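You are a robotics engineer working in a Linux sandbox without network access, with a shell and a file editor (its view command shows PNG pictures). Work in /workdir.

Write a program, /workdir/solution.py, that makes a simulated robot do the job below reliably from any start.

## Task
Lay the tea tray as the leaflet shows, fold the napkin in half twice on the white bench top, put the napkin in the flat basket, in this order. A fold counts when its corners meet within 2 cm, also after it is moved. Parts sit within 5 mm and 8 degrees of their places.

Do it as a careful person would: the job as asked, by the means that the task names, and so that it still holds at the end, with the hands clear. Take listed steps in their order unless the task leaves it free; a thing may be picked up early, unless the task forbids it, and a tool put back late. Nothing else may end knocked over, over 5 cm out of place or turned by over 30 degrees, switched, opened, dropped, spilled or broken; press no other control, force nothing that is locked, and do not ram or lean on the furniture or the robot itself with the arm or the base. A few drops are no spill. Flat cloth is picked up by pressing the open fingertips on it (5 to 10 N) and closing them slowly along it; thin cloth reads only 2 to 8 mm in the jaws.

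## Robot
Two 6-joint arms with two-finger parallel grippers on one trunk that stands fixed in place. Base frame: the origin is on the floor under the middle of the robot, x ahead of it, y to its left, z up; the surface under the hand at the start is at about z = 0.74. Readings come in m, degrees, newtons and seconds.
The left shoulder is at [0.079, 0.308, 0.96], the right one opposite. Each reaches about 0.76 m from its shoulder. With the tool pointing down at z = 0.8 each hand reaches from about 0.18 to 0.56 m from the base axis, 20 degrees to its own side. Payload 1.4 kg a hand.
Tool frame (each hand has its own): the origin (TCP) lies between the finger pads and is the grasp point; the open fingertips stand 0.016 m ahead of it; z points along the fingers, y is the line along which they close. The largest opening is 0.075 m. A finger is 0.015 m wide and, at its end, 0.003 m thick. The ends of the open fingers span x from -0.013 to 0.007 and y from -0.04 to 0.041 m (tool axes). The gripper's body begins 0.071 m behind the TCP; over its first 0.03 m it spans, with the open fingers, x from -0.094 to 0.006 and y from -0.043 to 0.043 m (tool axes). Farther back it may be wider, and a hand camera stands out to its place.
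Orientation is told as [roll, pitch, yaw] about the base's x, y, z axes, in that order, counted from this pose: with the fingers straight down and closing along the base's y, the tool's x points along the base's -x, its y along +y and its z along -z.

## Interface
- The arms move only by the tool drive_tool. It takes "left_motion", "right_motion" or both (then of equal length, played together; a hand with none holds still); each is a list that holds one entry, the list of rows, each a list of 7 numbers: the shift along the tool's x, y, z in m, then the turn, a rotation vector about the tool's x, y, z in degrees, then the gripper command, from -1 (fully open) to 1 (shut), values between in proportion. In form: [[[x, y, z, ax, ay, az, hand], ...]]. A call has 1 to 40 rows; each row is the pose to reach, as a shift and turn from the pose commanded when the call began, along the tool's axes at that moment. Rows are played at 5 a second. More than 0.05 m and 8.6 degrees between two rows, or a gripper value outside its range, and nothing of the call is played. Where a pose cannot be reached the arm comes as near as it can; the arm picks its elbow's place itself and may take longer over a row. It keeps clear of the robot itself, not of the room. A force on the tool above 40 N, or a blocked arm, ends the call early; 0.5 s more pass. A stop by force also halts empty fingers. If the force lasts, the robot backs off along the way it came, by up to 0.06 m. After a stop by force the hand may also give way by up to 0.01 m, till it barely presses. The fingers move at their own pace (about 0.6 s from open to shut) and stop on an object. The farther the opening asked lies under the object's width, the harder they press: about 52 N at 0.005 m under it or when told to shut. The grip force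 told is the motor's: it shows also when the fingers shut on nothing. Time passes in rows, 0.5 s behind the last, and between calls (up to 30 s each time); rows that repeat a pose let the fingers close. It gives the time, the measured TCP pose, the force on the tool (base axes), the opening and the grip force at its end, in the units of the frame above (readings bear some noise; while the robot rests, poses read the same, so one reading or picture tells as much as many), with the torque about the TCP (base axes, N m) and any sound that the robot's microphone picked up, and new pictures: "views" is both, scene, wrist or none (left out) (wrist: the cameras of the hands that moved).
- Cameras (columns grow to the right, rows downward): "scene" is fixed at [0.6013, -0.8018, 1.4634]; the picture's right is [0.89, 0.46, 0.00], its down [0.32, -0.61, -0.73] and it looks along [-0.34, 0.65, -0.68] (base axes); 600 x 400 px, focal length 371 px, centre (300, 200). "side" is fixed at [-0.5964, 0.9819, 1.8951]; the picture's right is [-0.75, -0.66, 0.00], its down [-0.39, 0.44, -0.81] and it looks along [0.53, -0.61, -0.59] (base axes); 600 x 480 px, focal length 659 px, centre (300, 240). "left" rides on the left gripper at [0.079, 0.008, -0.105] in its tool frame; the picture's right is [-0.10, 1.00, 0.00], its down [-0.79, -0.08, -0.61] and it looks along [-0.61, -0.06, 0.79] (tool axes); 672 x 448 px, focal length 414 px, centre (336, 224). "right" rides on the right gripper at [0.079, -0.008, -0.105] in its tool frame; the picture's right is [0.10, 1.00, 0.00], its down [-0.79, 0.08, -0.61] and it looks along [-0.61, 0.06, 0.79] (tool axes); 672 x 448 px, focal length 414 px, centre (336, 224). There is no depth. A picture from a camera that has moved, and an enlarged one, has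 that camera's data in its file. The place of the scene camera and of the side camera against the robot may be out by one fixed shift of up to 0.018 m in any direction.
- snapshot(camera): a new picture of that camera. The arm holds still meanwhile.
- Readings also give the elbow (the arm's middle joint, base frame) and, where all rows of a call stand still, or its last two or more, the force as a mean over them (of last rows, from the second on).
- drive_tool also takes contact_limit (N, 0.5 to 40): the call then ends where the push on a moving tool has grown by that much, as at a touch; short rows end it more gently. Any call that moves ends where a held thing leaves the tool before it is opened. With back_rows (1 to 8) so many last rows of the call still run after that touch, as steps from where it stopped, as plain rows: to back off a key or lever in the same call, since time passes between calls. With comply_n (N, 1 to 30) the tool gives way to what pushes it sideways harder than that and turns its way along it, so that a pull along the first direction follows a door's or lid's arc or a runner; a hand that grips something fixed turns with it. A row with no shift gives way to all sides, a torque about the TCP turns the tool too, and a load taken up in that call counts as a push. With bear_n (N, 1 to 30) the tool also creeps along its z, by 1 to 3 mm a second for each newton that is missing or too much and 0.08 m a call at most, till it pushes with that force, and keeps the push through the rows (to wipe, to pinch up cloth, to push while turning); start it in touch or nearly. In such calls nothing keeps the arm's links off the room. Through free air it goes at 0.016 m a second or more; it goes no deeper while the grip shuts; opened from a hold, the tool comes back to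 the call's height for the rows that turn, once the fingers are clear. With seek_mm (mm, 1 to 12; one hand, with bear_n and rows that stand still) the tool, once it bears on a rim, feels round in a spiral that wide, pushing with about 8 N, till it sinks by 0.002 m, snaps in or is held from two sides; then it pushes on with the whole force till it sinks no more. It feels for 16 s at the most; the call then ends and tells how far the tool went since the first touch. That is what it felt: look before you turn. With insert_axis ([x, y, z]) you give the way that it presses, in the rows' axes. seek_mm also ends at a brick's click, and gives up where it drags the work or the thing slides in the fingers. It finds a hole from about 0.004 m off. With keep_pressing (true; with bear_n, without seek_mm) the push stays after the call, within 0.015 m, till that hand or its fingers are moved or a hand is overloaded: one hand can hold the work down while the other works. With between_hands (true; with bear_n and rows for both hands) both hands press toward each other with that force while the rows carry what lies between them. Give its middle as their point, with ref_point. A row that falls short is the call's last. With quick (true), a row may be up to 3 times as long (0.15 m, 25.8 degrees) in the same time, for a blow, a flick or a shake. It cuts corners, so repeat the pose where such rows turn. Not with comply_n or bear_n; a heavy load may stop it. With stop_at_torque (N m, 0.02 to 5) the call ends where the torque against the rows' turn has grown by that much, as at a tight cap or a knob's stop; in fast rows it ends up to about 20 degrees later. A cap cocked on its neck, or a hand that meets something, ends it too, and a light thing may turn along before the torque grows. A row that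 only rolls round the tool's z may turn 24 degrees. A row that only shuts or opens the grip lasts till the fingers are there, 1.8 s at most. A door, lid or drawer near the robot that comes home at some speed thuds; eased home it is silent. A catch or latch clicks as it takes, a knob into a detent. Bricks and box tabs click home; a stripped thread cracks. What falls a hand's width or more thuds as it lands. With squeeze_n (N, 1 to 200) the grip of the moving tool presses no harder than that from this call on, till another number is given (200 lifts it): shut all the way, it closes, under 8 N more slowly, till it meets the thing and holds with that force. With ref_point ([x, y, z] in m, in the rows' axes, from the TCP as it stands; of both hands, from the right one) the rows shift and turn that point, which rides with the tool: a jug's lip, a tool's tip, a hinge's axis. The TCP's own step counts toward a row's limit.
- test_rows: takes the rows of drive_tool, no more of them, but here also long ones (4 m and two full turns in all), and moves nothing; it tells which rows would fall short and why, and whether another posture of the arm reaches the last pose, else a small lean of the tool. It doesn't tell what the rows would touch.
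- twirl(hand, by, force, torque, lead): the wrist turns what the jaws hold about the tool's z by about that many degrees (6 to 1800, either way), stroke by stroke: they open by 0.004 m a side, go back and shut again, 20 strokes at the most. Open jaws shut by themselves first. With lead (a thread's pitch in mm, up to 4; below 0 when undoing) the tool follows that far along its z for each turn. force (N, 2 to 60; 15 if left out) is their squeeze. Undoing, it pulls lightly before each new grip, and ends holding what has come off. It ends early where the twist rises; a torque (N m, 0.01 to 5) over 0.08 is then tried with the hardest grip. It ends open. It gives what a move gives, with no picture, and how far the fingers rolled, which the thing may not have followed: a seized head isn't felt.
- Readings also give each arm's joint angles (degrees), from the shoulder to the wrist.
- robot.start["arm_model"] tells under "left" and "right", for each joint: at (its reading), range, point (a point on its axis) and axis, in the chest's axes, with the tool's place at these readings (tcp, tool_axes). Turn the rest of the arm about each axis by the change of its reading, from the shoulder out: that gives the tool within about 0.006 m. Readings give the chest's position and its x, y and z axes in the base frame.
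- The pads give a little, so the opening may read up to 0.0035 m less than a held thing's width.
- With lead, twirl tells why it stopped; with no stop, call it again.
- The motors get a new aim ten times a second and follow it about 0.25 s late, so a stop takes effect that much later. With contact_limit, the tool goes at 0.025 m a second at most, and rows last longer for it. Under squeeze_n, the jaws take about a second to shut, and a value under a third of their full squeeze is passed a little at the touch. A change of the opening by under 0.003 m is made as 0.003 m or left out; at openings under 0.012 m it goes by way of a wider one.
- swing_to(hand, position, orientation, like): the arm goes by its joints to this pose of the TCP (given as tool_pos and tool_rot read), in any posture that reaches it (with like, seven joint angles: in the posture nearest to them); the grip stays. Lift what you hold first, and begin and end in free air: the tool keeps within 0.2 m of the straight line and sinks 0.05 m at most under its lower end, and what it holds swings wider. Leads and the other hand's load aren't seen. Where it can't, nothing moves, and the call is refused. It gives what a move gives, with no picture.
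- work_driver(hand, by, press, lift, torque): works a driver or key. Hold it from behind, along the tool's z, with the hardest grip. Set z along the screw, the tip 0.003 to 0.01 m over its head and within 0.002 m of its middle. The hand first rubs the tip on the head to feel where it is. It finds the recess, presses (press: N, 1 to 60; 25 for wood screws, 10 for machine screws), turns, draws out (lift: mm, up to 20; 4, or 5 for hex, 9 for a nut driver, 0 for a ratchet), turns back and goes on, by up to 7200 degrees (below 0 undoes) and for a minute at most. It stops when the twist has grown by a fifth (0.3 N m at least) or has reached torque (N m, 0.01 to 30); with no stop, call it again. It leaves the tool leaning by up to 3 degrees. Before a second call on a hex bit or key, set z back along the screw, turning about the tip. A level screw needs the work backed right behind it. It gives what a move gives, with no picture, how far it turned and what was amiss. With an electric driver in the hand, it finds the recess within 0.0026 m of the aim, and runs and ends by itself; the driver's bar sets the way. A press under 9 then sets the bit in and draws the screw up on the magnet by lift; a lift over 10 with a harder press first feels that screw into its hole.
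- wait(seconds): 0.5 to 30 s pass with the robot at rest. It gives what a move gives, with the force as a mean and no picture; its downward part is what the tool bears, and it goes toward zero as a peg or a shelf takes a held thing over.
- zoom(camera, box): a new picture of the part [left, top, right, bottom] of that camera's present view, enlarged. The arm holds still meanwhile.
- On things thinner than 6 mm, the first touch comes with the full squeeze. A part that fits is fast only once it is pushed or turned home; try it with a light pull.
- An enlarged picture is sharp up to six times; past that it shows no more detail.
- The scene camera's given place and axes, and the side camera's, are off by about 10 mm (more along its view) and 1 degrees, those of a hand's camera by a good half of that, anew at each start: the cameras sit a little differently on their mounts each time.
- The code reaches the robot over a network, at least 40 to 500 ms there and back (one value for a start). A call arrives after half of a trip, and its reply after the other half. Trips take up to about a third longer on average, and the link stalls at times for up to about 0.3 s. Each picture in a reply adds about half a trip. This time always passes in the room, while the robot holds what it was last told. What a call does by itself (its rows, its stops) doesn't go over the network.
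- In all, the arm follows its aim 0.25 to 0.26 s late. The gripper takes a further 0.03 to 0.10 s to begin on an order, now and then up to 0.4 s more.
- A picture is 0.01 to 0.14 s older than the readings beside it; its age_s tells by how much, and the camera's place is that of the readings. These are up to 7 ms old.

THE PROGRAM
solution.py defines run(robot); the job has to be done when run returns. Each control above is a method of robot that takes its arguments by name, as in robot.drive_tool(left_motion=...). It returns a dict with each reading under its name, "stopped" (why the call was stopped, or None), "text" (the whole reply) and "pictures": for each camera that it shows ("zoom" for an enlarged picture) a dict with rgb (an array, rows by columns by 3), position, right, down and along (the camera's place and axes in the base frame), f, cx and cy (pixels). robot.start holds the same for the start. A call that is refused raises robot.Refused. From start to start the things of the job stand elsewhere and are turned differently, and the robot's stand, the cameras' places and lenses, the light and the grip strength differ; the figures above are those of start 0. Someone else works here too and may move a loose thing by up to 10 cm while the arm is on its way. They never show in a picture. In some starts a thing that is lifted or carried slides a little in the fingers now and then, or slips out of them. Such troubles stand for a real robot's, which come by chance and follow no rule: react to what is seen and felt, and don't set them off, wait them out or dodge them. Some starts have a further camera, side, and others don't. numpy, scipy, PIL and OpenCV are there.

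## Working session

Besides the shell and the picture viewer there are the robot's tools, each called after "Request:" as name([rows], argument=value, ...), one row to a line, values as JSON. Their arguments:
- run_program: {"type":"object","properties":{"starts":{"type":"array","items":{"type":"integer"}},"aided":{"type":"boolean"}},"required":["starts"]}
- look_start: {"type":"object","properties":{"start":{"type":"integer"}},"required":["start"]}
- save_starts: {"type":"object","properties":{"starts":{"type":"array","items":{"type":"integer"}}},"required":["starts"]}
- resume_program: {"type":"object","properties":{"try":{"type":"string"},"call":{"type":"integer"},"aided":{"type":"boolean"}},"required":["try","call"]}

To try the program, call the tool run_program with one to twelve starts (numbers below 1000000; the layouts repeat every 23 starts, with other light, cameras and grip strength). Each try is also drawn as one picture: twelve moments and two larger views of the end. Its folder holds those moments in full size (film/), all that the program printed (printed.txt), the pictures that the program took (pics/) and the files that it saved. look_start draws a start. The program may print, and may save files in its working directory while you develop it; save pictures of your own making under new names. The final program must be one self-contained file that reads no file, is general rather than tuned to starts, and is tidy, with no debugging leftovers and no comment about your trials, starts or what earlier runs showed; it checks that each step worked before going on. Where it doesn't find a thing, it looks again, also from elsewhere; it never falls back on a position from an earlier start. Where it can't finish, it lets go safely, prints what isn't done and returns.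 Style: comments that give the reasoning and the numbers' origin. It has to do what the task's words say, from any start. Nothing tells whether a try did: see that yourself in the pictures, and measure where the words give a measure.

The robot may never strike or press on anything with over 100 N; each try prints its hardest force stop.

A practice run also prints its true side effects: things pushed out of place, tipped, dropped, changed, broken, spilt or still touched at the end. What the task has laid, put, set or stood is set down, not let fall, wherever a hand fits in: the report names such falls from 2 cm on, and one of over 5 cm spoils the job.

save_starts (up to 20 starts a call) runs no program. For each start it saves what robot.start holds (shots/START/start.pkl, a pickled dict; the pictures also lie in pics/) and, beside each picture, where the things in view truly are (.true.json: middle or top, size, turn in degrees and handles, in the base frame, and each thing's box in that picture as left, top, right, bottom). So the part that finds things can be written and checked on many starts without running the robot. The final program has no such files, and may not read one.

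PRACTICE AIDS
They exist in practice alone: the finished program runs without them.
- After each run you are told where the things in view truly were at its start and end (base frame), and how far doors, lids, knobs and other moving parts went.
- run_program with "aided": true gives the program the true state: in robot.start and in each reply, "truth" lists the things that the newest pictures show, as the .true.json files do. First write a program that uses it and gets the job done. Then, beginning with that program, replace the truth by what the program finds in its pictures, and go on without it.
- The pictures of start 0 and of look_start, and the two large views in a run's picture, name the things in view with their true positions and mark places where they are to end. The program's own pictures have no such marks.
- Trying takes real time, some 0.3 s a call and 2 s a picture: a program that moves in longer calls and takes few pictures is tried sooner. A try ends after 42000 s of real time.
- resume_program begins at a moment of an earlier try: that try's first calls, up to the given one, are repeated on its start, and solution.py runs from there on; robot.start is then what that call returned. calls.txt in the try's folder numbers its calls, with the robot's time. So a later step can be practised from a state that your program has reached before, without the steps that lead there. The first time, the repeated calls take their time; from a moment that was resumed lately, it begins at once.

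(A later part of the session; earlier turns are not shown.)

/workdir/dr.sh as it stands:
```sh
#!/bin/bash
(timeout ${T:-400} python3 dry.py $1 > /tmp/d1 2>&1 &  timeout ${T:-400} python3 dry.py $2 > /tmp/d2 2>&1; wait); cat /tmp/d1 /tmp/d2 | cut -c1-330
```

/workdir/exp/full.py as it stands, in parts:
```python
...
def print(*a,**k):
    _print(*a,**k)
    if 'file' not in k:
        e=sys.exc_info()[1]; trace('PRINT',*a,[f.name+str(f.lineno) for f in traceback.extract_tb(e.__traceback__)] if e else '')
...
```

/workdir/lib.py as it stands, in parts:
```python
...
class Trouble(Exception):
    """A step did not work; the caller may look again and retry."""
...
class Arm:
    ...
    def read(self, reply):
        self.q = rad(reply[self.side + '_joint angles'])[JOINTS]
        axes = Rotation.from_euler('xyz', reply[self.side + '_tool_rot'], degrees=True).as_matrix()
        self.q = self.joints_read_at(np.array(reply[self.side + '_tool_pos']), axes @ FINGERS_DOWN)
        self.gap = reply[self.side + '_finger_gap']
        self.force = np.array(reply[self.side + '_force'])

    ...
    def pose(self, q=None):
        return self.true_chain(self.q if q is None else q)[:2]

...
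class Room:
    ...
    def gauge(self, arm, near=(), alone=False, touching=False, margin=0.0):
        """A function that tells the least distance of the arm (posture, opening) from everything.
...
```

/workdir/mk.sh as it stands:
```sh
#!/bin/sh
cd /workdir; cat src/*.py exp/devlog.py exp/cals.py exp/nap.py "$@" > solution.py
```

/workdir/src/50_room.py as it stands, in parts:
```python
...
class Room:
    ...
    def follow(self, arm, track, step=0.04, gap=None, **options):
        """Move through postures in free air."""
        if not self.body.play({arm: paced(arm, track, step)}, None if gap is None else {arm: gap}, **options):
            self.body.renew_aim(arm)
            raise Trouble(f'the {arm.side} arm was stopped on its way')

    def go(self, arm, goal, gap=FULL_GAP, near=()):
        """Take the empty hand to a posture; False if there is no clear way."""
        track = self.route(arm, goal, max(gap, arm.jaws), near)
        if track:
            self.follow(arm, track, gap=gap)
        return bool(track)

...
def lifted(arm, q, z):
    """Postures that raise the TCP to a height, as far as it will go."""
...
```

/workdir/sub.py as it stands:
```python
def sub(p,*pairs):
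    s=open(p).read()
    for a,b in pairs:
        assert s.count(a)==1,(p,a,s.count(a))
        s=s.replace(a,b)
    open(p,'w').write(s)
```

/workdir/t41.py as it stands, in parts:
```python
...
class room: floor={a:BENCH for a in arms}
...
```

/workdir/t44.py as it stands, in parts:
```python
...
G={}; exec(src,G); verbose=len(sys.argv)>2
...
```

```bash
cd /workdir; T=560 ./dr.sh 230,232,235,239,242,245 247,250,210,211,209,212
```

```text
230 SHEET [ 0.3  -0.03  0.74] 8 27.3 | SHEET [ 0.3  -0.08  0.74] 40 8.8 | CLASH 0.01 ['run:2951', 'run:3037', 'fold_napkin:2845', 'work_napkin:2831', 'second_fold:2713', 'move:2255']
CLASH 0.009 ['run:2951', 'run:3037', 'fold_napkin:2845', 'work_napkin:2831', 'second_fold:2715', 'change_jaws:2281', 'move:2255']
 rows 1178 apart 0.009 38s
232 SHEET [0.3  0.12 0.74] 24 15.6 | SHEET [0.32 0.07 0.74] 24 7.6 |  rows 1182 apart 0.012 38s
235 SHEET [0.28 0.06 0.74] 16 14.5 | CLASH 0.012 ['run:2951', 'run:3037', 'fold_napkin:2844', 'work_napkin:2831', 'first_fold:2505', 'lean_on:2337', 'hover:2268', 'go:1232', 'follow:1224']
CLASH 0.012 ['run:2951', 'run:3037', 'fold_napkin:2844', 'work_napkin:2831', 'first_fold:2505', 'lean_on:2339', 'move:2255']
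CLASH 0.012 ['run:2951', 'run:3037', 'fold_napkin:2844', 'work_napkin:2831', 'first_fold:2505', 'lean_on:2341', 'move:2255']
CLASH 0.012 ['run:2951', 'run:3037', 'fold_napkin:2844', 'work_napkin:2831', 'first_fold:2505', 'lean_on:2342', 'press:2322', 'move:2255']
CLASH 0.012 ['run:2951', 'run:3037', 'fold_napkin:2844', 'work_napkin:2831', 'first_fold:2505', 'pinch_shut:2347', 'shut:2287', 'move:2255']
CLASH 0.012 ['run:2951', 'run:3037', 'fold_napkin:2844', 'work_napkin:2831', 'first_fold:2505', 'pinch_shut:2347', 'shut:2291', 'move:2255']
CLASH 0.012 ['run:2951', 'run:3037', 'fold_napkin:2844', 'work_napkin:2831', 'first_fold:2505', 'pinch_shut:2355', 'unpress:2331', 'move:2255']
CLASH 0.012 ['run:2951', 'run:3037', 'fold_napkin:2844', 'work_napkin:2831', 'first_fold:2507', 'move:2255']
SHEET [ 0.3  -0.05  0.74] 32 6.6 | CLASH 0.008 ['run:2951', 'run:3037', 'fold_napkin:2845', 'work_napkin:2831', 'second_fold:2713', 'move:2255']
CLASH 0.007 ['run:2951', 'run:3037', 'fold_napkin:2845', 'work_napkin:2831', 'second_fold:2715', 'change_jaws:2281', 'move:2255']
 rows 1143 apart 0.007 24s
239 SHEET [ 0.3  -0.01  0.74] 8 21.6 | SHEET [ 0.32 -0.12  0.74] 24 20.5 |  rows 1154 apart 0.015 35s
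242 SHEET [0.3  0.06 0.74] 8 16.0 | CLASH 0.007 ['run:2951', 'run:3037', 'fold_napkin:2844', 'work_napkin:2831', 'first_fold:2505', 'lean_on:2337', 'hover:2268', 'go:1232', 'follow:1224']
CLASH 0.007 ['run:2951', 'run:3037', 'fold_napkin:2844', 'work_napkin:2831', 'first_fold:2505', 'lean_on:2339', 'move:2255']
CLASH 0.007 ['run:2951', 'run:3037', 'fold_napkin:2844', 'work_napkin:2831', 'first_fold:2505', 'lean_on:2341', 'move:2255']
CLASH 0.007 ['run:2951', 'run:3037', 'fold_napkin:2844', 'work_napkin:2831', 'first_fold:2505', 'lean_on:2342', 'press:2322', 'move:2255']
CLASH 0.007 ['run:2951', 'run:3037', 'fold_napkin:2844', 'work_napkin:2831', 'first_fold:2505', 'pinch_shut:2347', 'shut:2287', 'move:2255']
CLASH 0.007 ['run:2951', 'run:3037', 'fold_napkin:2844', 'work_napkin:2831', 'first_fold:2505', 'pinch_shut:2347', 'shut:2291', 'move:2255']
CLASH 0.007 ['run:2951', 'run:3037', 'fold_napkin:2844', 'work_napkin:2831', 'first_fold:2505', 'pinch_shut:2355', 'unpress:2331', 'move:2255']
CLASH 0.007 ['run:2951', 'run:3037', 'fold_napkin:2844', 'work_napkin:2831', 'first_fold:2507', 'move:2255']
SHEET [ 0.3  -0.02  0.74] 24 12.5 |  rows 1173 apart 0.007 33s
245 SHEET [0.36 0.05 0.74] 24 51.4 | SHEET [0.32 0.09 0.74] 24 8.1 | CLASH 0.01 ['run:2951', 'run:3037', 'fold_napkin:2845', 'work_napkin:2831', 'second_fold:2713', 'move:2255']
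CLASH 0.009 ['run:2951', 'run:3037', 'fold_napkin:2845', 'work_napkin:2831', 'second_fold:2715', 'change_jaws:2281', 'move:2255']
 rows 1167 apart 0.009 29s
247 SHEET [ 0.3  -0.04  0.74] 8 20.8 | SHEET [ 0.32 -0.11  0.74] 24 15.5 | CLASH 0.01 ['run:2951', 'run:3037', 'fold_napkin:2845', 'work_napkin:2831', 'second_fold:2713', 'move:2255']
CLASH 0.009 ['run:2951', 'run:3037', 'fold_napkin:2845', 'work_napkin:2831', 'second_fold:2715', 'change_jaws:2281', 'move:2255']
 rows 1150 apart 0.009 30s
250 SHEET [ 0.3  -0.04  0.74] 16 23.6 | SHEET [ 0.32 -0.11  0.74] 24 25.9 | CLASH 0.008 ['run:2951', 'run:3037', 'fold_napkin:2845', 'work_napkin:2831', 'second_fold:2713', 'move:2255']
CLASH 0.007 ['run:2951', 'run:3037', 'fold_napkin:2845', 'work_napkin:2831', 'second_fold:2715', 'change_jaws:2281', 'move:2255']
 rows 1177 apart 0.007 43s
210 SHEET [0.28 0.07 0.74] 8 20.0 | CLASH 0.006 ['run:2951', 'run:3037', 'fold_napkin:2844', 'work_napkin:2831', 'first_fold:2505', 'lean_on:2337', 'hover:2268', 'go:1232', 'follow:1224']
CLASH 0.006 ['run:2951', 'run:3037', 'fold_napkin:2844', 'work_napkin:2831', 'first_fold:2505', 'lean_on:2339', 'move:2255']
CLASH 0.006 ['run:2951', 'run:3037', 'fold_napkin:2844', 'work_napkin:2831', 'first_fold:2505', 'lean_on:2341', 'move:2255']
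CLASH 0.006 ['run:2951', 'run:3037', 'fold_napkin:2844', 'work_napkin:2831', 'first_fold:2505', 'lean_on:2342', 'press:2322', 'move:2255']
CLASH 0.006 ['run:2951', 'run:3037', 'fold_napkin:2844', 'work_napkin:2831', 'first_fold:2505', 'pinch_shut:2347', 'shut:2287', 'move:2255']
CLASH 0.006 ['run:2951', 'run:3037', 'fold_napkin:2844', 'work_napkin:2831', 'first_fold:2505', 'pinch_shut:2347', 'shut:2291', 'move:2255']
CLASH 0.006 ['run:2951', 'run:3037', 'fold_napkin:2844', 'work_napkin:2831', 'first_fold:2505', 'pinch_shut:2355', 'unpress:2331', 'move:2255']
CLASH 0.006 ['run:2951', 'run:3037', 'fold_napkin:2844', 'work_napkin:2831', 'first_fold:2507', 'move:2255']
GAVE UP no way to take the left arm aside ['run2951', 'run3037', 'fold_napkin2844', 'work_napkin2836', 'find9', 'looks_at1341', 'park1239'] |  rows 231 apart 0.006 10s
211 SHEET [ 0.26 -0.02  0.74] 40 31.3 | SHEET [0.32 0.02 0.74] 40 6.7 | SHEET [ 0.32 -0.03  0.74] 32 14.7 | CLASH 0.008 ['run:2951', 'run:3037', 'fold_napkin:2845', 'work_napkin:2831', 'second_fold:2713', 'move:2255']
CLASH 0.008 ['run:2951', 'run:3037', 'fold_napkin:2845', 'work_napkin:2831', 'second_fold:2715', 'change_jaws:2281', 'move:2255']
 rows 1319 apart 0.008 36s
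209 SHEET [0.3  0.14 0.74] 16 16.0 | SHEET [0.32 0.07 0.74] 24 7.1 |  rows 1164 apart 0.012 39s
212 SHEET [0.28 0.06 0.74] 16 14.9 | SHEET [ 0.3  -0.05  0.74] 32 4.4 | CLASH 0.011 ['run:2951', 'run:3037', 'fold_napkin:2845', 'work_napkin:2831', 'second_fold:2713', 'move:2255']
CLASH 0.011 ['run:2951', 'run:3037', 'fold_napkin:2845', 'work_napkin:2831', 'second_fold:2715', 'change_jaws:2281', 'move:2255']
 rows 1152 apart 0.011 23s
```

```bash
cd /workdir; sed -n 80,214p src/50_room.py; sed -n 1,60p src/60_survey.py
```

```text
        def clearance(q, gap):
            centres, radii = arm_balls(arm, q, gap)
            distances = [] if alone else [(cdist(centres, other_centres) - radii[:, None] - other_radii).min() - 0.01]
            centres, radii = centres[:-3], radii[:-3]
            distances.append((centres[fingers:, 2] - radii[fingers:]).min() - ground)
            distances += [] if touching else [centres[:, 2].min() - ground + 0.012]
            if load is not None:
                place, axes = arm.pose(q)
                centres, radii = np.vstack([centres, place + load @ axes.T]), np.r_[radii, np.zeros(len(load))]
            for gaps in (from_trunk(centres), self.leaflet.distance(centres),
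                         *(tree.query(centres, distance_upper_bound=0.1)[0] + more for tree, more in trees)):
                distances.append((gaps - radii).min())
            # The robot refuses to bring the camera or the open fingers near its trunk, and goes by its readings in that.
            place, axes = arm.chain(q)[:2]
            guarded = np.vstack([OPEN_FINGERS, np.r_[MOUNTS[arm.side][0], 0.006]])
            return min(*distances, (from_trunk(place + guarded[:, :3] @ axes.T) - guarded[:, 3]).min() - 0.02)
        return clearance

    def route(self, arm, goal, gap, near=()):
        """Postures from where the arm is to `goal` that keep clear, or None.

        A part may slip from the fingers, so it stays upright and as low as it can: each 25 mm
        above its lower end counts as much as going the way once more.
        """
        clearance = self.gauge(arm, near)
        ends = [(arm.pose(q)[0], clearance(q, gap) - 0.002) for q in (arm.goal, goal)]

        def clear(q):
            # 15 mm all round, or what the two ends leave while the hand is near them.
            return q is not None and clearance(q, gap) > min(
                0.015, *(space + 0.1 * apart(arm.pose(q)[0], end) for end, space in ends))
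        best, least = None, np.inf
        for bow in (0, 0.04, -0.04, 0.08, -0.08, 0.13, -0.13, 0.2, -0.2):
            stations = sweep(arm, arm.goal, goal, bow)
            places = np.array([place for place, _, _ in stations])
            steps = np.linalg.norm(np.gradient(places, axis=0), axis=1) + 1e-3
            rises, cost = [], steps.sum()
            for step, (place, axes, seed) in zip(steps, stations):
                if cost < least:
                    rises.append(next((rise for rise in RISES if clear(drawn_in(arm, place + rise * UP, axes, seed))), np.inf))
                    cost += step * rises[-1] / (0.025 if arm.load else 0.2)
            if cost < least:
                track = over_rises(arm, stations, rises, goal)
                if track and all(map(clear, track)):
                    best, least = track, cost
        return best

    def follow(self, arm, track, step=0.04, gap=None, **options):
        """Move through postures in free air."""
        if not self.body.play({arm: paced(arm, track, step)}, None if gap is None else {arm: gap}, **options):
            self.body.renew_aim(arm)
            raise Trouble(f'the {arm.side} arm was stopped on its way')

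    def go(self, arm, goal, gap=FULL_GAP, near=()):
        """Take the empty hand to a posture; False if there is no clear way."""
        track = self.route(arm, goal, max(gap, arm.jaws), near)
        if track:
            self.follow(arm, track, gap=gap)
        return bool(track)

    def park(self, arm):
        """Take the hand up and out to its own side."""
        goal = arm.solve(np.array([0.22, 0.55 * arm.sign, 1.02]), hand_axes(0.9 * arm.sign, 0.3))
        if abs(goal - arm.goal).max() > 0.2 and not self.go(arm, goal):
            raise Trouble(f'no way to take the {arm.side} arm aside')

    def peer(self, arm, spot, yaw, tilt, distance):
        """A picture of a spot, from as near to this direction (degrees) and distance as can be, or None."""
        clearance = self.gauge(arm)
        options = product((0, 15, -15, 35, -35), (0, 8, -8, 16, 26, 36), (1, 0.88, 1.12, 0.76, 1.3))
        for swing, lean, share in sorted(options, key=lambda o: abs(o[0]) / 2 + abs(o[1]) + 60 * abs(o[2] - 1)):
            axes = hand_axes(rad(yaw + swing), rad(tilt + lean))
            goal = arm.solve(spot - axes @ (share * distance * SIGHT_LINE + arm.mount), axes)
            try:
                if goal is not None and arm.elbow(goal) > EASY_ELBOW and clearance(goal, FULL_GAP) > 0.02 and self.go(arm, goal):
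                    return self.body.look(arm)
            except Trouble:
                break
        return None


def from_trunk(points):
    """Distance of points from the slab and the two shoulder posts on it."""
    x, y, z = points.T
    beyond = np.maximum(np.c_[x - SLAB_FRONT, abs(y) - SLAB_HALF, z - SLAB_TOP], 0)
    return np.minimum(np.linalg.norm(beyond, axis=1), np.maximum(np.hypot(x - 0.06, abs(y) - 0.3) - 0.06, z - 1.02))


def drawn_in(arm, place, axes, seed):
    """The posture for a pose; where reach runs out, the hand draws back toward the shoulder. None if that fails."""
    there = arm.pose(seed)
    if np.allclose(there[0], place, atol=1e-4) and np.allclose(there[1], axes, atol=1e-3):
        return seed
    back = -flat(arm.bearing(place)[0])
    postures = (arm.solve(place + by * back, axes, seed) for by in (0, 0.008, 0.02, 0.04, 0.07, 0.11))
    return next((q for q in postures if q is not None and arm.elbow(q) > min(arm.elbow(seed), EASY_ELBOW) - 0.03), None)


def lifted(arm, q, z):
    """Postures that raise the TCP to a height, as far as it will go."""
    (place, axes), track = arm.pose(q), [q]
    for height in np.linspace(place[2], z, int((z - place[2]) / 0.015) + 2)[1:] if z > place[2] + 0.002 else ():
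        higher = drawn_in(arm, at_height(place, height), axes, track[-1])
        track += [] if higher is None else [higher]
    return track


def sweep(arm, start, end, bow):
    """Stations (place, axes, posture near it) on the joints' way, bowed aside in a half ellipse that deep."""
    p, far = arm.pose(start)[0], arm.pose(end)[0]
    aside = flat(heading(far - p) + np.pi / 2)
    count = int(max((np.linalg.norm(far - p) + 2 * abs(bow)) / 0.02, abs(end - start).max() / 0.12)) + 3
    stations = []
    for angle in np.linspace(0, np.pi, count):
        q = start + (end - start) * (angle / np.pi + (1 - np.cos(angle)) / 2) / 2
        place, axes = arm.pose(q)
        if arm.load:
            place, axes = at_height(place, min(p[2], far[2])), arm.upright(axes)
        stations.append((place + bow * np.sin(angle) * aside, axes, q))
    return stations


def over_rises(arm, stations, rises, goal):
    """A track, in steps of 0.06 rad at most, that passes each station and its neighbours that high up, or None."""
    index = np.arange(len(rises))
    heights = np.array([place[2] for place, _, _ in stations]) + rises
    heights[[0, -1]] = np.maximum(heights[[0, -1]], [arm.pose(q)[0][2] for q in (arm.goal, goal)])
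    if arm.load or max(rises) > 0:
        heights = (heights - 0.025 * np.maximum(abs(index - index[:, None]) - 1, 0)).max(axis=1)
    corners = [drawn_in(arm, at_height(place, z), axes, seed) for (place, axes, seed), z in zip(stations, heights)]
    if any(q is None for q in corners):
        return None
    return filled(lifted(arm, arm.goal, heights[0]) + corners[1:-1] + lifted(arm, goal, heights[-1])[::-1], 0.06)


# ---------------------------------------------------------------- the survey

WORK_AREA = (0.19, -0.80), (0.86, 0.74)
# Looks over the left half of the bench, mirrored for the right: spot (x, y), yaw, tilt, distance.
# The first four cover it; the others see it from elsewhere.
OVERVIEW = [(0.32, 0.33, 0, 0, 0.38), (0.52, 0.50, 10, 12, 0.40), (0.54, 0.16, -10, 12, 0.40), (0.66, 0.34, 0, 22, 0.42),
            (0.36, 0.14, -40, 5, 0.38), (0.36, 0.54, 40, 5, 0.38), (0.58, 0.26, -45, 18, 0.40),
            (0.58, 0.46, 45, 18, 0.40), (0.62, 0.02, -20, 25, 0.40), (0.66, 0.62, 25, 25, 0.42)]
# Looks at a landmark (yaw, tilt, distance) that turn the wrist's three joints enough to tell their errors apart.
ROUND_LOOKS = [(0, 0, 0.34), (70, 0, 0.33), (-70, 0, 0.33), (40, 12, 0.35), (-40, 12, 0.35), (100, 10, 0.33),
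               (-100, 10, 0.33)]
SIDE_LOOKS = [(45, 15, 0.42), (80, 20, 0.45), (110, 20, 0.45)]


def overview(room, arm, looks):
    views = (room.peer(arm, np.array([x, arm.sign * y, BENCH]), arm.sign * yaw, tilt, distance)
             for x, y, yaw, tilt, distance in looks)
    return [view for view in views if view]


def looks_everywhere(room, looks):
    views = []
    for arm in room.body.arms:
        room.park(room.body.other(arm))
        views += overview(room, arm, looks)
    return views


def looks_at(room, spot, swings, tilt, distance, arm=None):
    """Pictures of a spot by this hand or the nearer one, from these directions off its straight way there, as asked for."""
    arm = arm or min(room.body.arms, key=lambda arm: arm.bearing(spot)[1])
    room.park(room.body.other(arm))
    ahead = np.degrees(arm.bearing(spot)[0])
    yield from filter(None, (room.peer(arm, spot, ahead + swing, tilt, distance) for swing in swings))


def sightings_of(landmark, views, turned=15):
    """What these views tell of a landmark that is known only roughly, if they show enough of it."""
    found = []
    for view in views:
        score, seen = landmark.search(view, np.degrees(landmark.yaw) + np.arange(-turned, turned + 1, 5))
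        try:
            if score > 0.45:
                found.append(seen.sight(view)._replace(landmark=landmark))
        except Trouble:
            pass
    return found


def note_move(room, landmark, place, yaw):
    """Note a new pose of the basket, or of the tray with what stands on it."""
    before, riders = copy(landmark), [part for part in room.parts if not off_tray(room, part.place)]
    landmark.__init__(*place[:2], yaw)
    for part in riders if landmark is room.tray else ():
        part.place = landmark.place + landmark.axes @ before.local(part.place)
        part.axes = landmark.axes @ before.axes.T @ part.axes


def was_moved(room, landmark):
    """Look whether someone has moved the tray or the basket; if so, note where it is now."""
```

```bash
cd /workdir; grep -n "def back_off" -A28 src/*.py | cut -d- -f3- ; cat > t131.py <<'E'
import sys; sys.argv=['x','210']
src=open('dry.py').read()
pre,post=src.split("for n in (sys.argv[1].split(',')):")
exec(pre)
park0=G['Room'].park
def park(room,arm):
    try: park0(room,arm)
    except G['Trouble']:
        print('\nPARKFAIL',arm.side)
        for a in room.body.arms:
            g=room.gauge(a); print(a.side,np.degrees(a.goal).round(),a.pose(a.goal)[0].round(3),'clear',round(g(a.goal,a.jaws),4),'open',round(g(a.goal,.075),4),'alone',round(room.gauge(a,alone=True)(a.goal,.075),4),a.jaws)
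            for z in (.8,.82,.85,.9,.95,1.):
                q=G['lifted'](a,a.goal,z)[-1]; print('  ',z,a.pose(q)[0].round(3),round(g(q,.075),4),round(room.gauge(a,alone=True)(q,.075),4))
        raise
G['Room'].park=park
exec("for n in (sys.argv[1].split(',')):"+post)
E
python3 t131.py 2>&1 | grep -v CLASH | cut -c1-200
```

```text
src/70_tray.py:370:def back_off(room):
    """After trouble: set down what is still held, and draw both hands up."""
    for arm in room.body.arms:
        room.body.renew_aim(arm)
        if arm.load:
            put_back(room, arm)
        room.follow(arm, lifted(arm, arm.goal, BENCH + 0.13), 0.02)


def draw_near(room, part):
    """Hook the shut fingers over the lid's knob and draw it toward the robot.

    With its camera to one side the hand can lean farther, and so reach farther, than it can for a grip.
    """
    arm = min(room.body.arms, key=lambda arm: arm.bearing(part.place)[1])
    way, clearance = arm.bearing(part.place)[0], room.gauge(arm, [part], alone=True, touching=True)
    # With the fingertips here, the lower finger's back rests on the knob's far edge, 10 mm from its end.
    hook = 0.017 * flat(way) + 0.025 * UP
    for lean, spin in product((58, 62, 66, 70), (90, -90)) if part.kind is LID else ():
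        pinch = Pinch(arm, part.place + hook, way, rad(lean), 0.0, rad(spin))
        q = pinch.posture()
        if q is not None and arm.elbow(q) > TIGHT_ELBOW and clearance(q, 0.0) > 0.002:
            break
    else:
        raise Trouble(f'no hand can get hold of the {part.kind.name}')
    room.park(room.body.other(arm))
    hover(room, pinch.backed(0.06), 0.04)
    room.body.settle([arm], 0.002, 2)
    if not look_at(room, room.body.look(arm), part, 0.012, 0.004):

PARKFAIL left
left [ 71.  31. 120.  20. 129. -14.] [0.267 0.041 0.803] clear 0.012 open 0.012 alone 0.012 0.016
   0.8 [0.267 0.041 0.803] 0.012 0.012
   0.82 [0.267 0.041 0.82 ] 0.0121 0.0121
   0.85 [0.267 0.041 0.85 ] 0.0087 0.0135
   0.9 [0.267 0.041 0.9  ] 0.0153 0.0436
   0.95 [0.267 0.041 0.95 ] 0.0299 0.0854
   1.0 [0.267 0.041 1.   ] 0.0481 0.1258
right [ 32.   6. 151.   2. 100. -67.] [ 0.315 -0.209  0.809] clear 0.0128 open 0.0128 alone 0.0409 0.016
   0.8 [ 0.315 -0.209  0.809] 0.0128 0.0409
   0.82 [ 0.315 -0.209  0.82 ] 0.0148 0.048
   0.85 [ 0.315 -0.209  0.85 ] 0.0047 0.0424
   0.9 [ 0.315 -0.209  0.9  ] 0.0072 0.0731
   0.95 [ 0.315 -0.209  0.95 ] 0.0228 0.102
   1.0 [ 0.315 -0.209  1.   ] 0.0556 0.1189
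GAVE UP no way to take the left arm aside ['run2951', 'run3037', 'fold_napkin2844', 'work_napkin2836', 'find9', 'looks_at1341', 'park7', 'park1239'] |  rows 231 apart 0.006 10s
```

```bash
cd /workdir; python3 - <<'E'
from sub import sub
sub('src/50_room.py',
("""        if abs(goal - arm.goal).max() > 0.2 and not self.go(arm, goal):
            raise Trouble(f'no way to take the {arm.side} arm aside')
""","""        if abs(goal - arm.goal).max() < 0.2 or self.go(arm, goal):
            return
        # From a tight place it may rise straight up with less room than a way needs.
        clearance, up = self.gauge(arm, touching=True), lifted(arm, arm.goal, 0.97)
        if min(clearance(q, arm.jaws) for q in up) > min(0.0, clearance(arm.goal, arm.jaws)) - 0.003:
            self.follow(arm, up, 0.02)
        if not self.go(arm, goal):
            raise Trouble(f'no way to take the {arm.side} arm aside')
"""))
E
./mk.sh exp/probe.py exp/zh.py; timeout 300 python3 dry.py 210 2>&1 | grep -v "^CLASH" | cut -c1-200; cp -r src old/src_048
```

```text
210 SHEET [0.28 0.07 0.74] 8 20.0 | CLASH 0.006 ['run:2957', 'run:3043', 'fold_napkin:2850', 'work_napkin:2837', 'first_fold:2511', 'lean_on:2343', 'hover:2274', 'go:1232', 'follow:1224']
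SHEET [ 0.3  -0.02  0.74] 24 5.9 | CLASH 0.011 ['run:2957', 'run:3043', 'fold_napkin:2851', 'work_napkin:2837', 'second_fold:2721', 'change_jaws:2287', 'move:2261']
 rows 1173 apart 0.006 27s
```

Request:
run_program(starts=[230,232,235,239,242,245,247,250,210,211,209,212], aided=true)

```text
start 230: the program ran to its end; ended at 336 s after 173 calls; force stops 0; side effects: none; picture: runs/048_start230/film.png
truly, at the start (base frame, m): tea tray middle [0.309, 0.223, 0.748], turned -93.0 degrees; clay teapot middle [0.52, 0.067, 0.773], turned 4.0 degrees; tea tin middle [0.429, 0.404, 0.774], turned 87.0 degrees; small cup middle [0.576, 0.263, 0.768], turned -158.0 degrees; small cup middle [0.442, -0.382, 0.768], turned 43.0 degrees; small cup middle [0.611, -0.466, 0.768], turned 127.0 degrees; tea strainer middle [0.559, -0.351, 0.758], turned 93.0 degrees; teapot lid middle [0.441, -0.494, 0.753], turned -67.0 degrees; napkin middle [0.384, -0.151, 0.74], its own corners [[0.229, 0.008, 0.742], [0.226, -0.295, 0.741], [0.53, -0.303, 0.741], [0.532, -0.001, 0.741]], 100% lying open; white bench top top [0.528, -0.15, 0.74], turned -90.0 degrees; napkin basket top [0.283, -0.45, 0.744], turned -91.0 degrees; flat basket middle [0.283, -0.45, 0.754], turned -91.0 degrees
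truly, at the end (base frame, m): tea tray middle [0.309, 0.223, 0.748], turned -93.0 degrees; clay teapot middle [0.52, 0.067, 0.773], turned 4.0 degrees; tea tin middle [0.429, 0.404, 0.774], turned 87.0 degrees; small cup middle [0.576, 0.263, 0.768], turned -158.0 degrees; small cup middle [0.442, -0.382, 0.768], turned 43.0 degrees; small cup middle [0.611, -0.466, 0.768], turned 127.0 degrees; tea strainer middle [0.559, -0.351, 0.758], turned 93.0 degrees; teapot lid middle [0.441, -0.494, 0.753], turned -67.0 degrees; napkin middle [0.285, -0.453, 0.747], its own corners [[0.36, -0.382, 0.746], [0.359, -0.377, 0.745], [0.36, -0.378, 0.745], [0.352, -0.396, 0.748]], 29% lying open; white bench top top [0.528, -0.15, 0.74], turned -90.0 degrees; napkin basket top [0.283, -0.45, 0.744], turned -91.0 degrees; flat basket middle [0.283, -0.45, 0.754], turned -91.0 degrees

start 232: the program ran to its end; ended at 341 s after 176 calls; force stops 0; side effects: none; picture: runs/048_start232/film.png
truly, at the start (base frame, m): tea tray middle [0.367, 0.387, 0.748], turned -87.0 degrees; clay teapot middle [0.578, 0.322, 0.773], turned 0.0 degrees; tea tin middle [0.76, 0.353, 0.774], turned -31.0 degrees; small cup middle [0.649, 0.528, 0.768], turned -75.0 degrees; small cup middle [0.676, -0.341, 0.768], turned -127.0 degrees; small cup middle [0.637, -0.237, 0.768], turned 156.0 degrees; tea strainer middle [0.546, -0.172, 0.758], turned -99.0 degrees; teapot lid middle [0.554, -0.351, 0.753], turned -85.0 degrees; napkin middle [0.452, 0.05, 0.74], its own corners [[0.287, 0.199, 0.742], [0.303, -0.103, 0.741], [0.607, -0.093, 0.741], [0.591, 0.209, 0.741]], 100% lying open; white bench top top [0.578, 0.05, 0.74], turned -90.0 degrees; napkin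 basket top [0.354, -0.275, 0.744], turned -99.0 degrees; flat basket middle [0.354, -0.275, 0.754], turned -99.0 degrees
truly, at the end (base frame, m): tea tray middle [0.367, 0.387, 0.748], turned -87.0 degrees; clay teapot middle [0.578, 0.322, 0.773], turned 0.0 degrees; tea tin middle [0.76, 0.353, 0.774], turned -31.0 degrees; small cup middle [0.649, 0.528, 0.768], turned -75.0 degrees; small cup middle [0.676, -0.341, 0.768], turned -127.0 degrees; small cup middle [0.637, -0.237, 0.768], turned 156.0 degrees; tea strainer middle [0.546, -0.172, 0.758], turned -99.0 degrees; teapot lid middle [0.554, -0.351, 0.753], turned -85.0 degrees; napkin middle [0.361, -0.287, 0.747], its own corners [[0.442, -0.216, 0.745], [0.442, -0.224, 0.745], [0.443, -0.23, 0.745], [0.43, -0.231, 0.748]], 28% lying open; white bench top top [0.578, 0.05, 0.74], turned -90.0 degrees; napkin basket top [0.354, -0.282, 0.744], turned -100.0 degrees; flat basket middle [0.354, -0.282, 0.754], turned -100.0 degrees

start 235: the program ran to its end; ended at 326 s after 174 calls; force stops 0; side effects: none; picture: runs/048_start235/film.png
truly, at the start (base frame, m): tea tray middle [0.364, 0.256, 0.748], turned -90.0 degrees; clay teapot middle [0.583, 0.172, 0.773], turned -7.0 degrees; tea tin middle [0.538, 0.395, 0.774], turned 117.0 degrees; small cup middle [0.668, 0.318, 0.768], turned 26.0 degrees; small cup middle [0.634, -0.22, 0.768], turned -149.0 degrees; small cup middle [0.557, -0.437, 0.768], turned -141.0 degrees; tea strainer middle [0.518, -0.24, 0.758], turned -92.0 degrees; teapot lid middle [0.67, -0.517, 0.753], turned 146.0 degrees; napkin middle [0.426, -0.054, 0.74], its own corners [[0.26, 0.093, 0.742], [0.279, -0.208, 0.741], [0.582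, -0.196, 0.741], [0.564, 0.106, 0.741]], 100% lying open; white bench top top [0.578, -0.05, 0.74], turned -90.0 degrees; napkin basket top [0.352, -0.35, 0.744], turned -102.0 degrees; flat basket middle [0.352, -0.35, 0.754], turned -102.0 degrees
truly, at the end (base frame, m): tea tray middle [0.364, 0.256, 0.748], turned -90.0 degrees; clay teapot middle [0.583, 0.172, 0.773], turned -7.0 degrees; tea tin middle [0.538, 0.395, 0.774], turned 117.0 degrees; small cup middle [0.668, 0.318, 0.768], turned 26.0 degrees; small cup middle [0.634, -0.22, 0.768], turned -149.0 degrees; small cup middle [0.557, -0.437, 0.768], turned -141.0 degrees; tea strainer middle [0.518, -0.24, 0.758], turned -92.0 degrees; teapot lid middle [0.67, -0.517, 0.753], turned 146.0 degrees; napkin middle [0.35, -0.372, 0.748], its own corners [[0.432, -0.306, 0.746], [0.429, -0.306, 0.746], [0.431, -0.304, 0.745], [0.423, -0.327, 0.748]], 28% lying open; white bench top top [0.578, -0.05, 0.74], turned -90.0 degrees; napkin basket top [0.351, -0.363, 0.744], turned -102.0 degrees; flat basket middle [0.351, -0.363, 0.754], turned -102.0 degrees

start 239: the program ran to its end; ended at 337 s after 169 calls; force stops 0; side effects: none; picture: runs/048_start239/film.png
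truly, at the start (base frame, m): tea tray middle [0.347, 0.134, 0.748], turned -180.0 degrees; clay teapot middle [0.567, 0.177, 0.773], turned 82.0 degrees; tea tin middle [0.476, 0.33, 0.774], turned -168.0 degrees; small cup middle [0.585, 0.003, 0.768], turned -136.0 degrees; small cup middle [0.543, -0.553, 0.768], turned 179.0 degrees; small cup middle [0.573, -0.633, 0.768], turned -79.0 degrees; tea strainer middle [0.587, -0.145, 0.758], turned 49.0 degrees; teapot lid middle [0.605, -0.311, 0.753], turned -73.0 degrees; napkin middle [0.384, -0.151, 0.74], its own corners [[0.229, 0.008, 0.742], [0.226, -0.295, 0.741], [0.53, -0.303, 0.741], [0.532, -0.001, 0.741]], 100% lying open; white bench top top [0.528, -0.15, 0.74], turned -90.0 degrees; napkin basket top [0.306, -0.435, 0.744], turned -92.0 degrees; flat basket middle [0.306, -0.435, 0.754], turned -92.0 degrees
truly, at the end (base frame, m): tea tray middle [0.347, 0.134, 0.748], turned -180.0 degrees; clay teapot middle [0.567, 0.177, 0.773], turned 82.0 degrees; tea tin middle [0.476, 0.33, 0.774], turned -168.0 degrees; small cup middle [0.585, 0.003, 0.768], turned -136.0 degrees; small cup middle [0.543, -0.553, 0.768], turned 179.0 degrees; small cup middle [0.573, -0.633, 0.768], turned -79.0 degrees; tea strainer middle [0.587, -0.145, 0.759], turned 49.0 degrees; teapot lid middle [0.605, -0.311, 0.753], turned -73.0 degrees; napkin middle [0.31, -0.437, 0.747], its own corners [[0.391, -0.372, 0.746], [0.385, -0.364, 0.745], [0.386, -0.367, 0.745], [0.378, -0.384, 0.748]], 28% lying open; white bench top top [0.528, -0.15, 0.74], turned -90.0 degrees; napkin basket top [0.306, -0.434, 0.744], turned -92.0 degrees; flat basket middle [0.306, -0.434, 0.754], turned -92.0 degrees

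start 242: the program ran to its end; ended at 386 s after 176 calls; force stops 0; side effects: none; picture: runs/048_start242/film.png
truly, at the start (base frame, m): tea tray middle [0.365, 0.238, 0.748], turned -81.0 degrees; clay teapot middle [0.57, 0.172, 0.773], turned 180.0 degrees; tea tin middle [0.597, 0.432, 0.774], turned -125.0 degrees; small cup middle [0.55, 0.331, 0.768], turned -114.0 degrees; small cup middle [0.576, -0.349, 0.768], turned -113.0 degrees; small cup middle [0.656, -0.444, 0.768], turned 93.0 degrees; tea strainer middle [0.517, -0.475, 0.758], turned -150.0 degrees; teapot lid middle [0.565, -0.259, 0.753], turned 2.0 degrees; napkin middle [0.369, -0.112, 0.74], its own corners [[0.206, 0.038, 0.742], [0.219, -0.264, 0.741], [0.523, -0.256, 0.741], [0.509, 0.046, 0.741]], 100% lying open; white bench top top [0.528, -0.1, 0.74], turned -90.0 degrees; napkin basket top [0.294, -0.393, 0.744], turned -85.0 degrees; flat basket middle [0.294, -0.393, 0.754], turned -85.0 degrees
truly, at the end (base frame, m): tea tray middle [0.365, 0.238, 0.748], turned -81.0 degrees; clay teapot middle [0.57, 0.172, 0.773], turned 180.0 degrees; tea tin middle [0.597, 0.432, 0.774], turned -125.0 degrees; small cup middle [0.55, 0.331, 0.768], turned -114.0 degrees; small cup middle [0.576, -0.349, 0.768], turned -113.0 degrees; small cup middle [0.656, -0.444, 0.768], turned 93.0 degrees; tea strainer middle [0.517, -0.475, 0.758], turned -150.0 degrees; teapot lid middle [0.565, -0.259, 0.753], turned 2.0 degrees; napkin middle [0.305, -0.379, 0.747], its own corners [[0.366, -0.3, 0.747], [0.372, -0.293, 0.745], [0.374, -0.298, 0.745], [0.357, -0.322, 0.748]], 29% lying open; white bench top top [0.528, -0.1, 0.74], turned -90.0 degrees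; napkin basket top [0.294, -0.393, 0.744], turned -85.0 degrees; flat basket middle [0.294, -0.393, 0.754], turned -85.0 degrees

start 245: the program ran to its end; ended at 349 s after 183 calls; force stops 0; side effects: none; picture: runs/048_start245/film.png
truly, at the start (base frame, m): tea tray middle [0.349, 0.373, 0.748], turned -93.0 degrees; clay teapot middle [0.548, 0.276, 0.773], turned -7.0 degrees; tea tin middle [0.653, 0.472, 0.774], turned 126.0 degrees; small cup middle [0.346, 0.564, 0.768], turned 90.0 degrees; small cup middle [0.549, -0.23, 0.768], turned -78.0 degrees; small cup middle [0.615, -0.383, 0.768], turned 76.0 degrees; tea strainer middle [0.5, -0.408, 0.758], turned 124.0 degrees; teapot lid middle [0.671, -0.177, 0.753], turned -76.0 degrees; napkin middle [0.48, 0.044, 0.74], its own corners [[0.323, 0.2, 0.742], [0.324, -0.102, 0.741], [0.628, -0.106, 0.741], [0.627, 0.195, 0.741]], 100% lying open; white bench top top [0.578, 0.05, 0.74], turned -90.0 degrees; napkin basket top [0.351, -0.223, 0.744], turned -84.0 degrees; flat basket middle [0.351, -0.223, 0.754], turned -84.0 degrees
truly, at the end (base frame, m): tea tray middle [0.349, 0.373, 0.748], turned -93.0 degrees; clay teapot middle [0.548, 0.276, 0.773], turned -7.0 degrees; tea tin middle [0.653, 0.472, 0.774], turned 126.0 degrees; small cup middle [0.346, 0.564, 0.768], turned 90.0 degrees; small cup middle [0.549, -0.23, 0.768], turned -78.0 degrees; small cup middle [0.615, -0.383, 0.768], turned 76.0 degrees; tea strainer middle [0.5, -0.408, 0.758], turned 124.0 degrees; teapot lid middle [0.671, -0.177, 0.753], turned -76.0 degrees; napkin middle [0.354, -0.223, 0.748], its own corners [[0.423, -0.147, 0.745], [0.403, -0.13, 0.747], [0.407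, -0.134, 0.745], [0.412, -0.155, 0.747]], 29% lying open; white bench top top [0.578, 0.05, 0.74], turned -90.0 degrees; napkin basket top [0.351, -0.222, 0.744], turned -84.0 degrees; flat basket middle [0.351, -0.222, 0.754], turned -84.0 degrees

start 247: the program ran to its end; ended at 313 s after 163 calls; force stops 0; side effects: none; picture: runs/048_start247/film.png
truly, at the start (base frame, m): tea tray middle [0.338, 0.159, 0.748], turned -89.0 degrees; clay teapot middle [0.54, 0.09, 0.773], turned -6.0 degrees; tea tin middle [0.569, 0.233, 0.774], turned 167.0 degrees; small cup middle [0.62, 0.362, 0.768], turned -169.0 degrees; small cup middle [0.561, -0.378, 0.768], turned 162.0 degrees; small cup middle [0.576, -0.536, 0.768], turned -111.0 degrees; tea strainer middle [0.627, -0.142, 0.758], turned 85.0 degrees; teapot lid middle [0.714, -0.371, 0.753], turned 5.0 degrees; napkin middle [0.385, -0.148, 0.74], its own corners [[0.231, 0.011, 0.742], [0.226, -0.291, 0.741], [0.53, -0.301, 0.741], [0.534, 0.001, 0.741]], 100% lying open; white bench top top [0.578, -0.15, 0.74], turned -90.0 degrees; napkin basket top [0.359, -0.46, 0.744], turned -91.0 degrees; flat basket middle [0.359, -0.46, 0.754], turned -91.0 degrees
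truly, at the end (base frame, m): tea tray middle [0.338, 0.159, 0.748], turned -89.0 degrees; clay teapot middle [0.54, 0.09, 0.773], turned -6.0 degrees; tea tin middle [0.569, 0.233, 0.774], turned 167.0 degrees; small cup middle [0.62, 0.362, 0.768], turned -169.0 degrees; small cup middle [0.561, -0.378, 0.768], turned 162.0 degrees; small cup middle [0.576, -0.536, 0.768], turned -111.0 degrees; tea strainer middle [0.627, -0.142, 0.758], turned 85.0 degrees; teapot lid middle [0.714, -0.371, 0.753], turned 5.0 degrees; napkin middle [0.36, -0.472, 0.747], its own corners [[0.444, -0.422, 0.745], [0.434, -0.39, 0.748], [0.438, -0.391, 0.745], [0.443, -0.462, 0.746]], 32% lying open; white bench top top [0.578, -0.15, 0.74], turned -90.0 degrees; napkin basket top [0.359, -0.46, 0.744], turned -91.0 degrees; flat basket middle [0.359, -0.46, 0.754], turned -91.0 degrees

start 250: the program ran to its end; ended at 378 s after 181 calls; force stops 0; side effects: none; picture: runs/048_start250/film.png
truly, at the start (base frame, m): tea tray middle [0.319, 0.146, 0.748], turned -95.0 degrees; clay teapot middle [0.534, 0.163, 0.773], turned 176.0 degrees; tea tin middle [0.436, 0.324, 0.774], turned -13.0 degrees; small cup middle [0.615, 0.332, 0.768], turned -129.0 degrees; small cup middle [0.578, -0.316, 0.768], turned 22.0 degrees; small cup middle [0.478, -0.533, 0.768], turned 161.0 degrees; tea strainer middle [0.479, -0.415, 0.758], turned -75.0 degrees; teapot lid middle [0.579, -0.586, 0.753], turned -72.0 degrees; napkin middle [0.457, -0.143, 0.74], its own corners [[0.295, 0.008, 0.742], [0.306, -0.293, 0.741], [0.608, -0.289, 0.741], [0.599, 0.012, 0.741]], 100% lying open; white bench top top [0.528, -0.15, 0.74], turned -90.0 degrees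; napkin basket top [0.32, -0.442, 0.744], turned -91.0 degrees; flat basket middle [0.32, -0.442, 0.754], turned -91.0 degrees
truly, at the end (base frame, m): tea tray middle [0.319, 0.146, 0.748], turned -95.0 degrees; clay teapot middle [0.534, 0.163, 0.773], turned 176.0 degrees; tea tin middle [0.436, 0.324, 0.774], turned -13.0 degrees; small cup middle [0.615, 0.332, 0.768], turned -129.0 degrees; small cup middle [0.578, -0.316, 0.768], turned 22.0 degrees; small cup middle [0.478, -0.533, 0.768], turned 161.0 degrees; tea strainer middle [0.479, -0.415, 0.758], turned -75.0 degrees; teapot lid middle [0.579, -0.586, 0.753], turned -72.0 degrees; napkin middle [0.318, -0.438, 0.749], its own corners [[0.39, -0.366, 0.746], [0.377, -0.362, 0.746], [0.364, -0.349, 0.745], [0.387, -0.381, 0.747]], 29% lying open; white bench top top [0.528, -0.15, 0.74], turned -90.0 degrees; napkin basket top [0.32, -0.441, 0.744], turned -91.0 degrees; flat basket middle [0.32, -0.441, 0.754], turned -91.0 degrees

start 210: the program ran to its end; ended at 372 s after 185 calls; force stops 0; side effects: none; picture: runs/048_start210/film.png
truly, at the start (base frame, m): tea tray middle [0.308, 0.285, 0.748], turned -87.0 degrees; clay teapot middle [0.518, 0.174, 0.773], turned -8.0 degrees; tea tin middle [0.483, 0.429, 0.774], turned -46.0 degrees; small cup middle [0.51, 0.334, 0.768], turned 88.0 degrees; small cup middle [0.603, -0.551, 0.768], turned 37.0 degrees; small cup middle [0.594, -0.178, 0.768], turned -115.0 degrees; tea strainer middle [0.605, -0.001, 0.758], turned 159.0 degrees; teapot lid middle [0.538, -0.457, 0.753], turned -6.0 degrees; napkin middle [0.384, -0.051, 0.74], its own corners [[0.229, 0.108, 0.742], [0.226, -0.195, 0.741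], [0.53, -0.203, 0.741], [0.532, 0.099, 0.741]], 100% lying open; white bench top top [0.528, -0.05, 0.74], turned -90.0 degrees; napkin basket top [0.35, -0.37, 0.744], turned 13.0 degrees; flat basket middle [0.35, -0.37, 0.754], turned 13.0 degrees
truly, at the end (base frame, m): tea tray middle [0.308, 0.285, 0.748], turned -87.0 degrees; clay teapot middle [0.518, 0.174, 0.773], turned -8.0 degrees; tea tin middle [0.483, 0.429, 0.774], turned -46.0 degrees; small cup middle [0.51, 0.334, 0.768], turned 88.0 degrees; small cup middle [0.603, -0.551, 0.768], turned 37.0 degrees; small cup middle [0.594, -0.178, 0.768], turned -115.0 degrees; tea strainer middle [0.605, -0.001, 0.758], turned 159.0 degrees; teapot lid middle [0.538, -0.457, 0.753], turned -6.0 degrees; napkin middle [0.367, -0.355, 0.75], its own corners [[0.422, -0.269, 0.766], [0.422, -0.269, 0.763], [0.424, -0.277, 0.762], [0.413, -0.325, 0.751]], 28% lying open; white bench top top [0.528, -0.05, 0.74], turned -90.0 degrees; napkin basket top [0.35, -0.37, 0.744], turned 13.0 degrees; flat basket middle [0.35, -0.37, 0.754], turned 13.0 degrees

start 211: the program ran to its end; ended at 211 s after 93 calls; force stops 0; side effects: none; picture: runs/048_start211/film.png
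truly, at the start (base frame, m): tea tray middle [0.308, 0.239, 0.748], turned -96.0 degrees; clay teapot middle [0.558, 0.137, 0.773], turned 1.0 degrees; tea tin middle [0.499, 0.364, 0.774], turned 23.0 degrees; small cup middle [0.711, 0.19, 0.768], turned 68.0 degrees; small cup middle [0.548, -0.423, 0.768], turned 117.0 degrees; small cup middle [0.612, -0.179, 0.768], turned 153.0 degrees; tea strainer middle [0.612, -0.335, 0.758], turned 175.0 degrees; teapot lid middle [0.451, -0.333, 0.753], turned -99.0 degrees; napkin middle [0.329, -0.088, 0.74], its own corners [[0.172, 0.069, 0.742], [0.173, -0.234, 0.741], [0.476, -0.239, 0.741], [0.476, 0.064, 0.741]], 100% lying open; white bench top top [0.528, -0.1, 0.74], turned -90.0 degrees; napkin basket top [0.29, -0.39, 0.744], turned -91.0 degrees; flat basket middle [0.29, -0.39, 0.754], turned -91.0 degrees
truly, at the end (base frame, m): tea tray middle [0.359, 0.239, 0.748], turned -96.0 degrees; clay teapot middle [0.558, 0.137, 0.773], turned 1.0 degrees; tea tin middle [0.499, 0.364, 0.774], turned 23.0 degrees; small cup middle [0.711, 0.19, 0.768], turned 68.0 degrees; small cup middle [0.548, -0.423, 0.768], turned 117.0 degrees; small cup middle [0.612, -0.179, 0.768], turned 153.0 degrees; tea strainer middle [0.612, -0.335, 0.758], turned 175.0 degrees; teapot lid middle [0.451, -0.333, 0.753], turned -99.0 degrees; napkin middle [0.471, -0.051, 0.742], its own corners [[0.422, 0.112, 0.741], [0.62, -0.116, 0.741], [0.624, -0.116, 0.742], [0.42, 0.106, 0.742]], 53% lying open; white bench top top [0.528, -0.1, 0.74], turned -90.0 degrees; napkin basket top [0.29, -0.39, 0.744], turned -91.0 degrees; leaflet middle [0.772, -0.154, 0.873], turned -90.0 degrees; flat basket middle [0.29, -0.39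, 0.754], turned -91.0 degrees
Trying again: the end of the strip has not come up.

start 209: the program ran to its end; ended at 393 s after 170 calls; force stops 0; side effects: none; picture: runs/048_start209/film.png
truly, at the start (base frame, m): tea tray middle [0.367, 0.387, 0.748], turned -87.0 degrees; clay teapot middle [0.578, 0.322, 0.773], turned 0.0 degrees; tea tin middle [0.76, 0.353, 0.774], turned -31.0 degrees; small cup middle [0.649, 0.528, 0.768], turned -75.0 degrees; small cup middle [0.676, -0.341, 0.768], turned -127.0 degrees; small cup middle [0.637, -0.237, 0.768], turned 156.0 degrees; tea strainer middle [0.546, -0.172, 0.758], turned -99.0 degrees; teapot lid middle [0.554, -0.351, 0.753], turned -85.0 degrees; napkin middle [0.452, 0.05, 0.74], its own corners [[0.287, 0.199, 0.742], [0.303, -0.103, 0.741], [0.607, -0.093, 0.741], [0.591, 0.209, 0.741]], 100% lying open; white bench top top [0.578, 0.05, 0.74], turned -90.0 degrees; napkin basket top [0.354, -0.275, 0.744], turned -99.0 degrees; flat basket middle [0.354, -0.275, 0.754], turned -99.0 degrees
truly, at the end (base frame, m): tea tray middle [0.367, 0.387, 0.748], turned -87.0 degrees; clay teapot middle [0.578, 0.322, 0.773], turned 0.0 degrees; tea tin middle [0.76, 0.353, 0.774], turned -31.0 degrees; small cup middle [0.649, 0.528, 0.768], turned -75.0 degrees; small cup middle [0.676, -0.341, 0.768], turned -127.0 degrees; small cup middle [0.637, -0.237, 0.768], turned 156.0 degrees; tea strainer middle [0.546, -0.172, 0.758], turned -99.0 degrees; teapot lid middle [0.554, -0.351, 0.753], turned -85.0 degrees; napkin middle [0.37, -0.253, 0.747], its own corners [[0.448, -0.193, 0.747], [0.446, -0.193, 0.745], [0.447, -0.194, 0.745], [0.429, -0.201, 0.762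]], 27% lying open; white bench top top [0.578, 0.05, 0.74], turned -90.0 degrees; napkin basket top [0.354, -0.273, 0.744], turned -99.0 degrees; flat basket middle [0.354, -0.273, 0.754], turned -99.0 degrees

start 212: the program ran to its end; ended at 330 s after 181 calls; force stops 0; side effects: none; picture: runs/048_start212/film.png
truly, at the start (base frame, m): tea tray middle [0.364, 0.256, 0.748], turned -90.0 degrees; clay teapot middle [0.583, 0.172, 0.773], turned -7.0 degrees; tea tin middle [0.538, 0.395, 0.774], turned 117.0 degrees; small cup middle [0.668, 0.318, 0.768], turned 26.0 degrees; small cup middle [0.634, -0.22, 0.768], turned -149.0 degrees; small cup middle [0.557, -0.437, 0.768], turned -141.0 degrees; tea strainer middle [0.518, -0.24, 0.758], turned -92.0 degrees; teapot lid middle [0.67, -0.517, 0.753], turned 146.0 degrees; napkin middle [0.426, -0.054, 0.74], its own corners [[0.26, 0.093, 0.742], [0.279, -0.208, 0.741], [0.582, -0.196, 0.741], [0.564, 0.106, 0.741]], 100% lying open; white bench top top [0.578, -0.05, 0.74], turned -90.0 degrees; napkin basket top [0.352, -0.35, 0.744], turned -102.0 degrees; flat basket middle [0.352, -0.35, 0.754], turned -102.0 degrees
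truly, at the end (base frame, m): tea tray middle [0.364, 0.256, 0.748], turned -90.0 degrees; clay teapot middle [0.583, 0.172, 0.773], turned -7.0 degrees; tea tin middle [0.538, 0.395, 0.774], turned 117.0 degrees; small cup middle [0.668, 0.318, 0.768], turned 26.0 degrees; small cup middle [0.634, -0.22, 0.768], turned -149.0 degrees; small cup middle [0.557, -0.437, 0.768], turned -141.0 degrees; tea strainer middle [0.518, -0.24, 0.758], turned -92.0 degrees; teapot lid middle [0.67, -0.517, 0.753], turned 146.0 degrees; napkin middle [0.351, -0.357, 0.748], its own corners [[0.442, -0.303, 0.746], [0.433, -0.296, 0.746], [0.432, -0.297, 0.745], [0.433, -0.317, 0.748]], 28% lying open; white bench top top [0.578, -0.05, 0.74], turned -90.0 degrees; napkin basket top [0.352, -0.352, 0.744], turned -102.0 degrees; flat basket middle [0.352, -0.352, 0.754], turned -102.0 degrees
```

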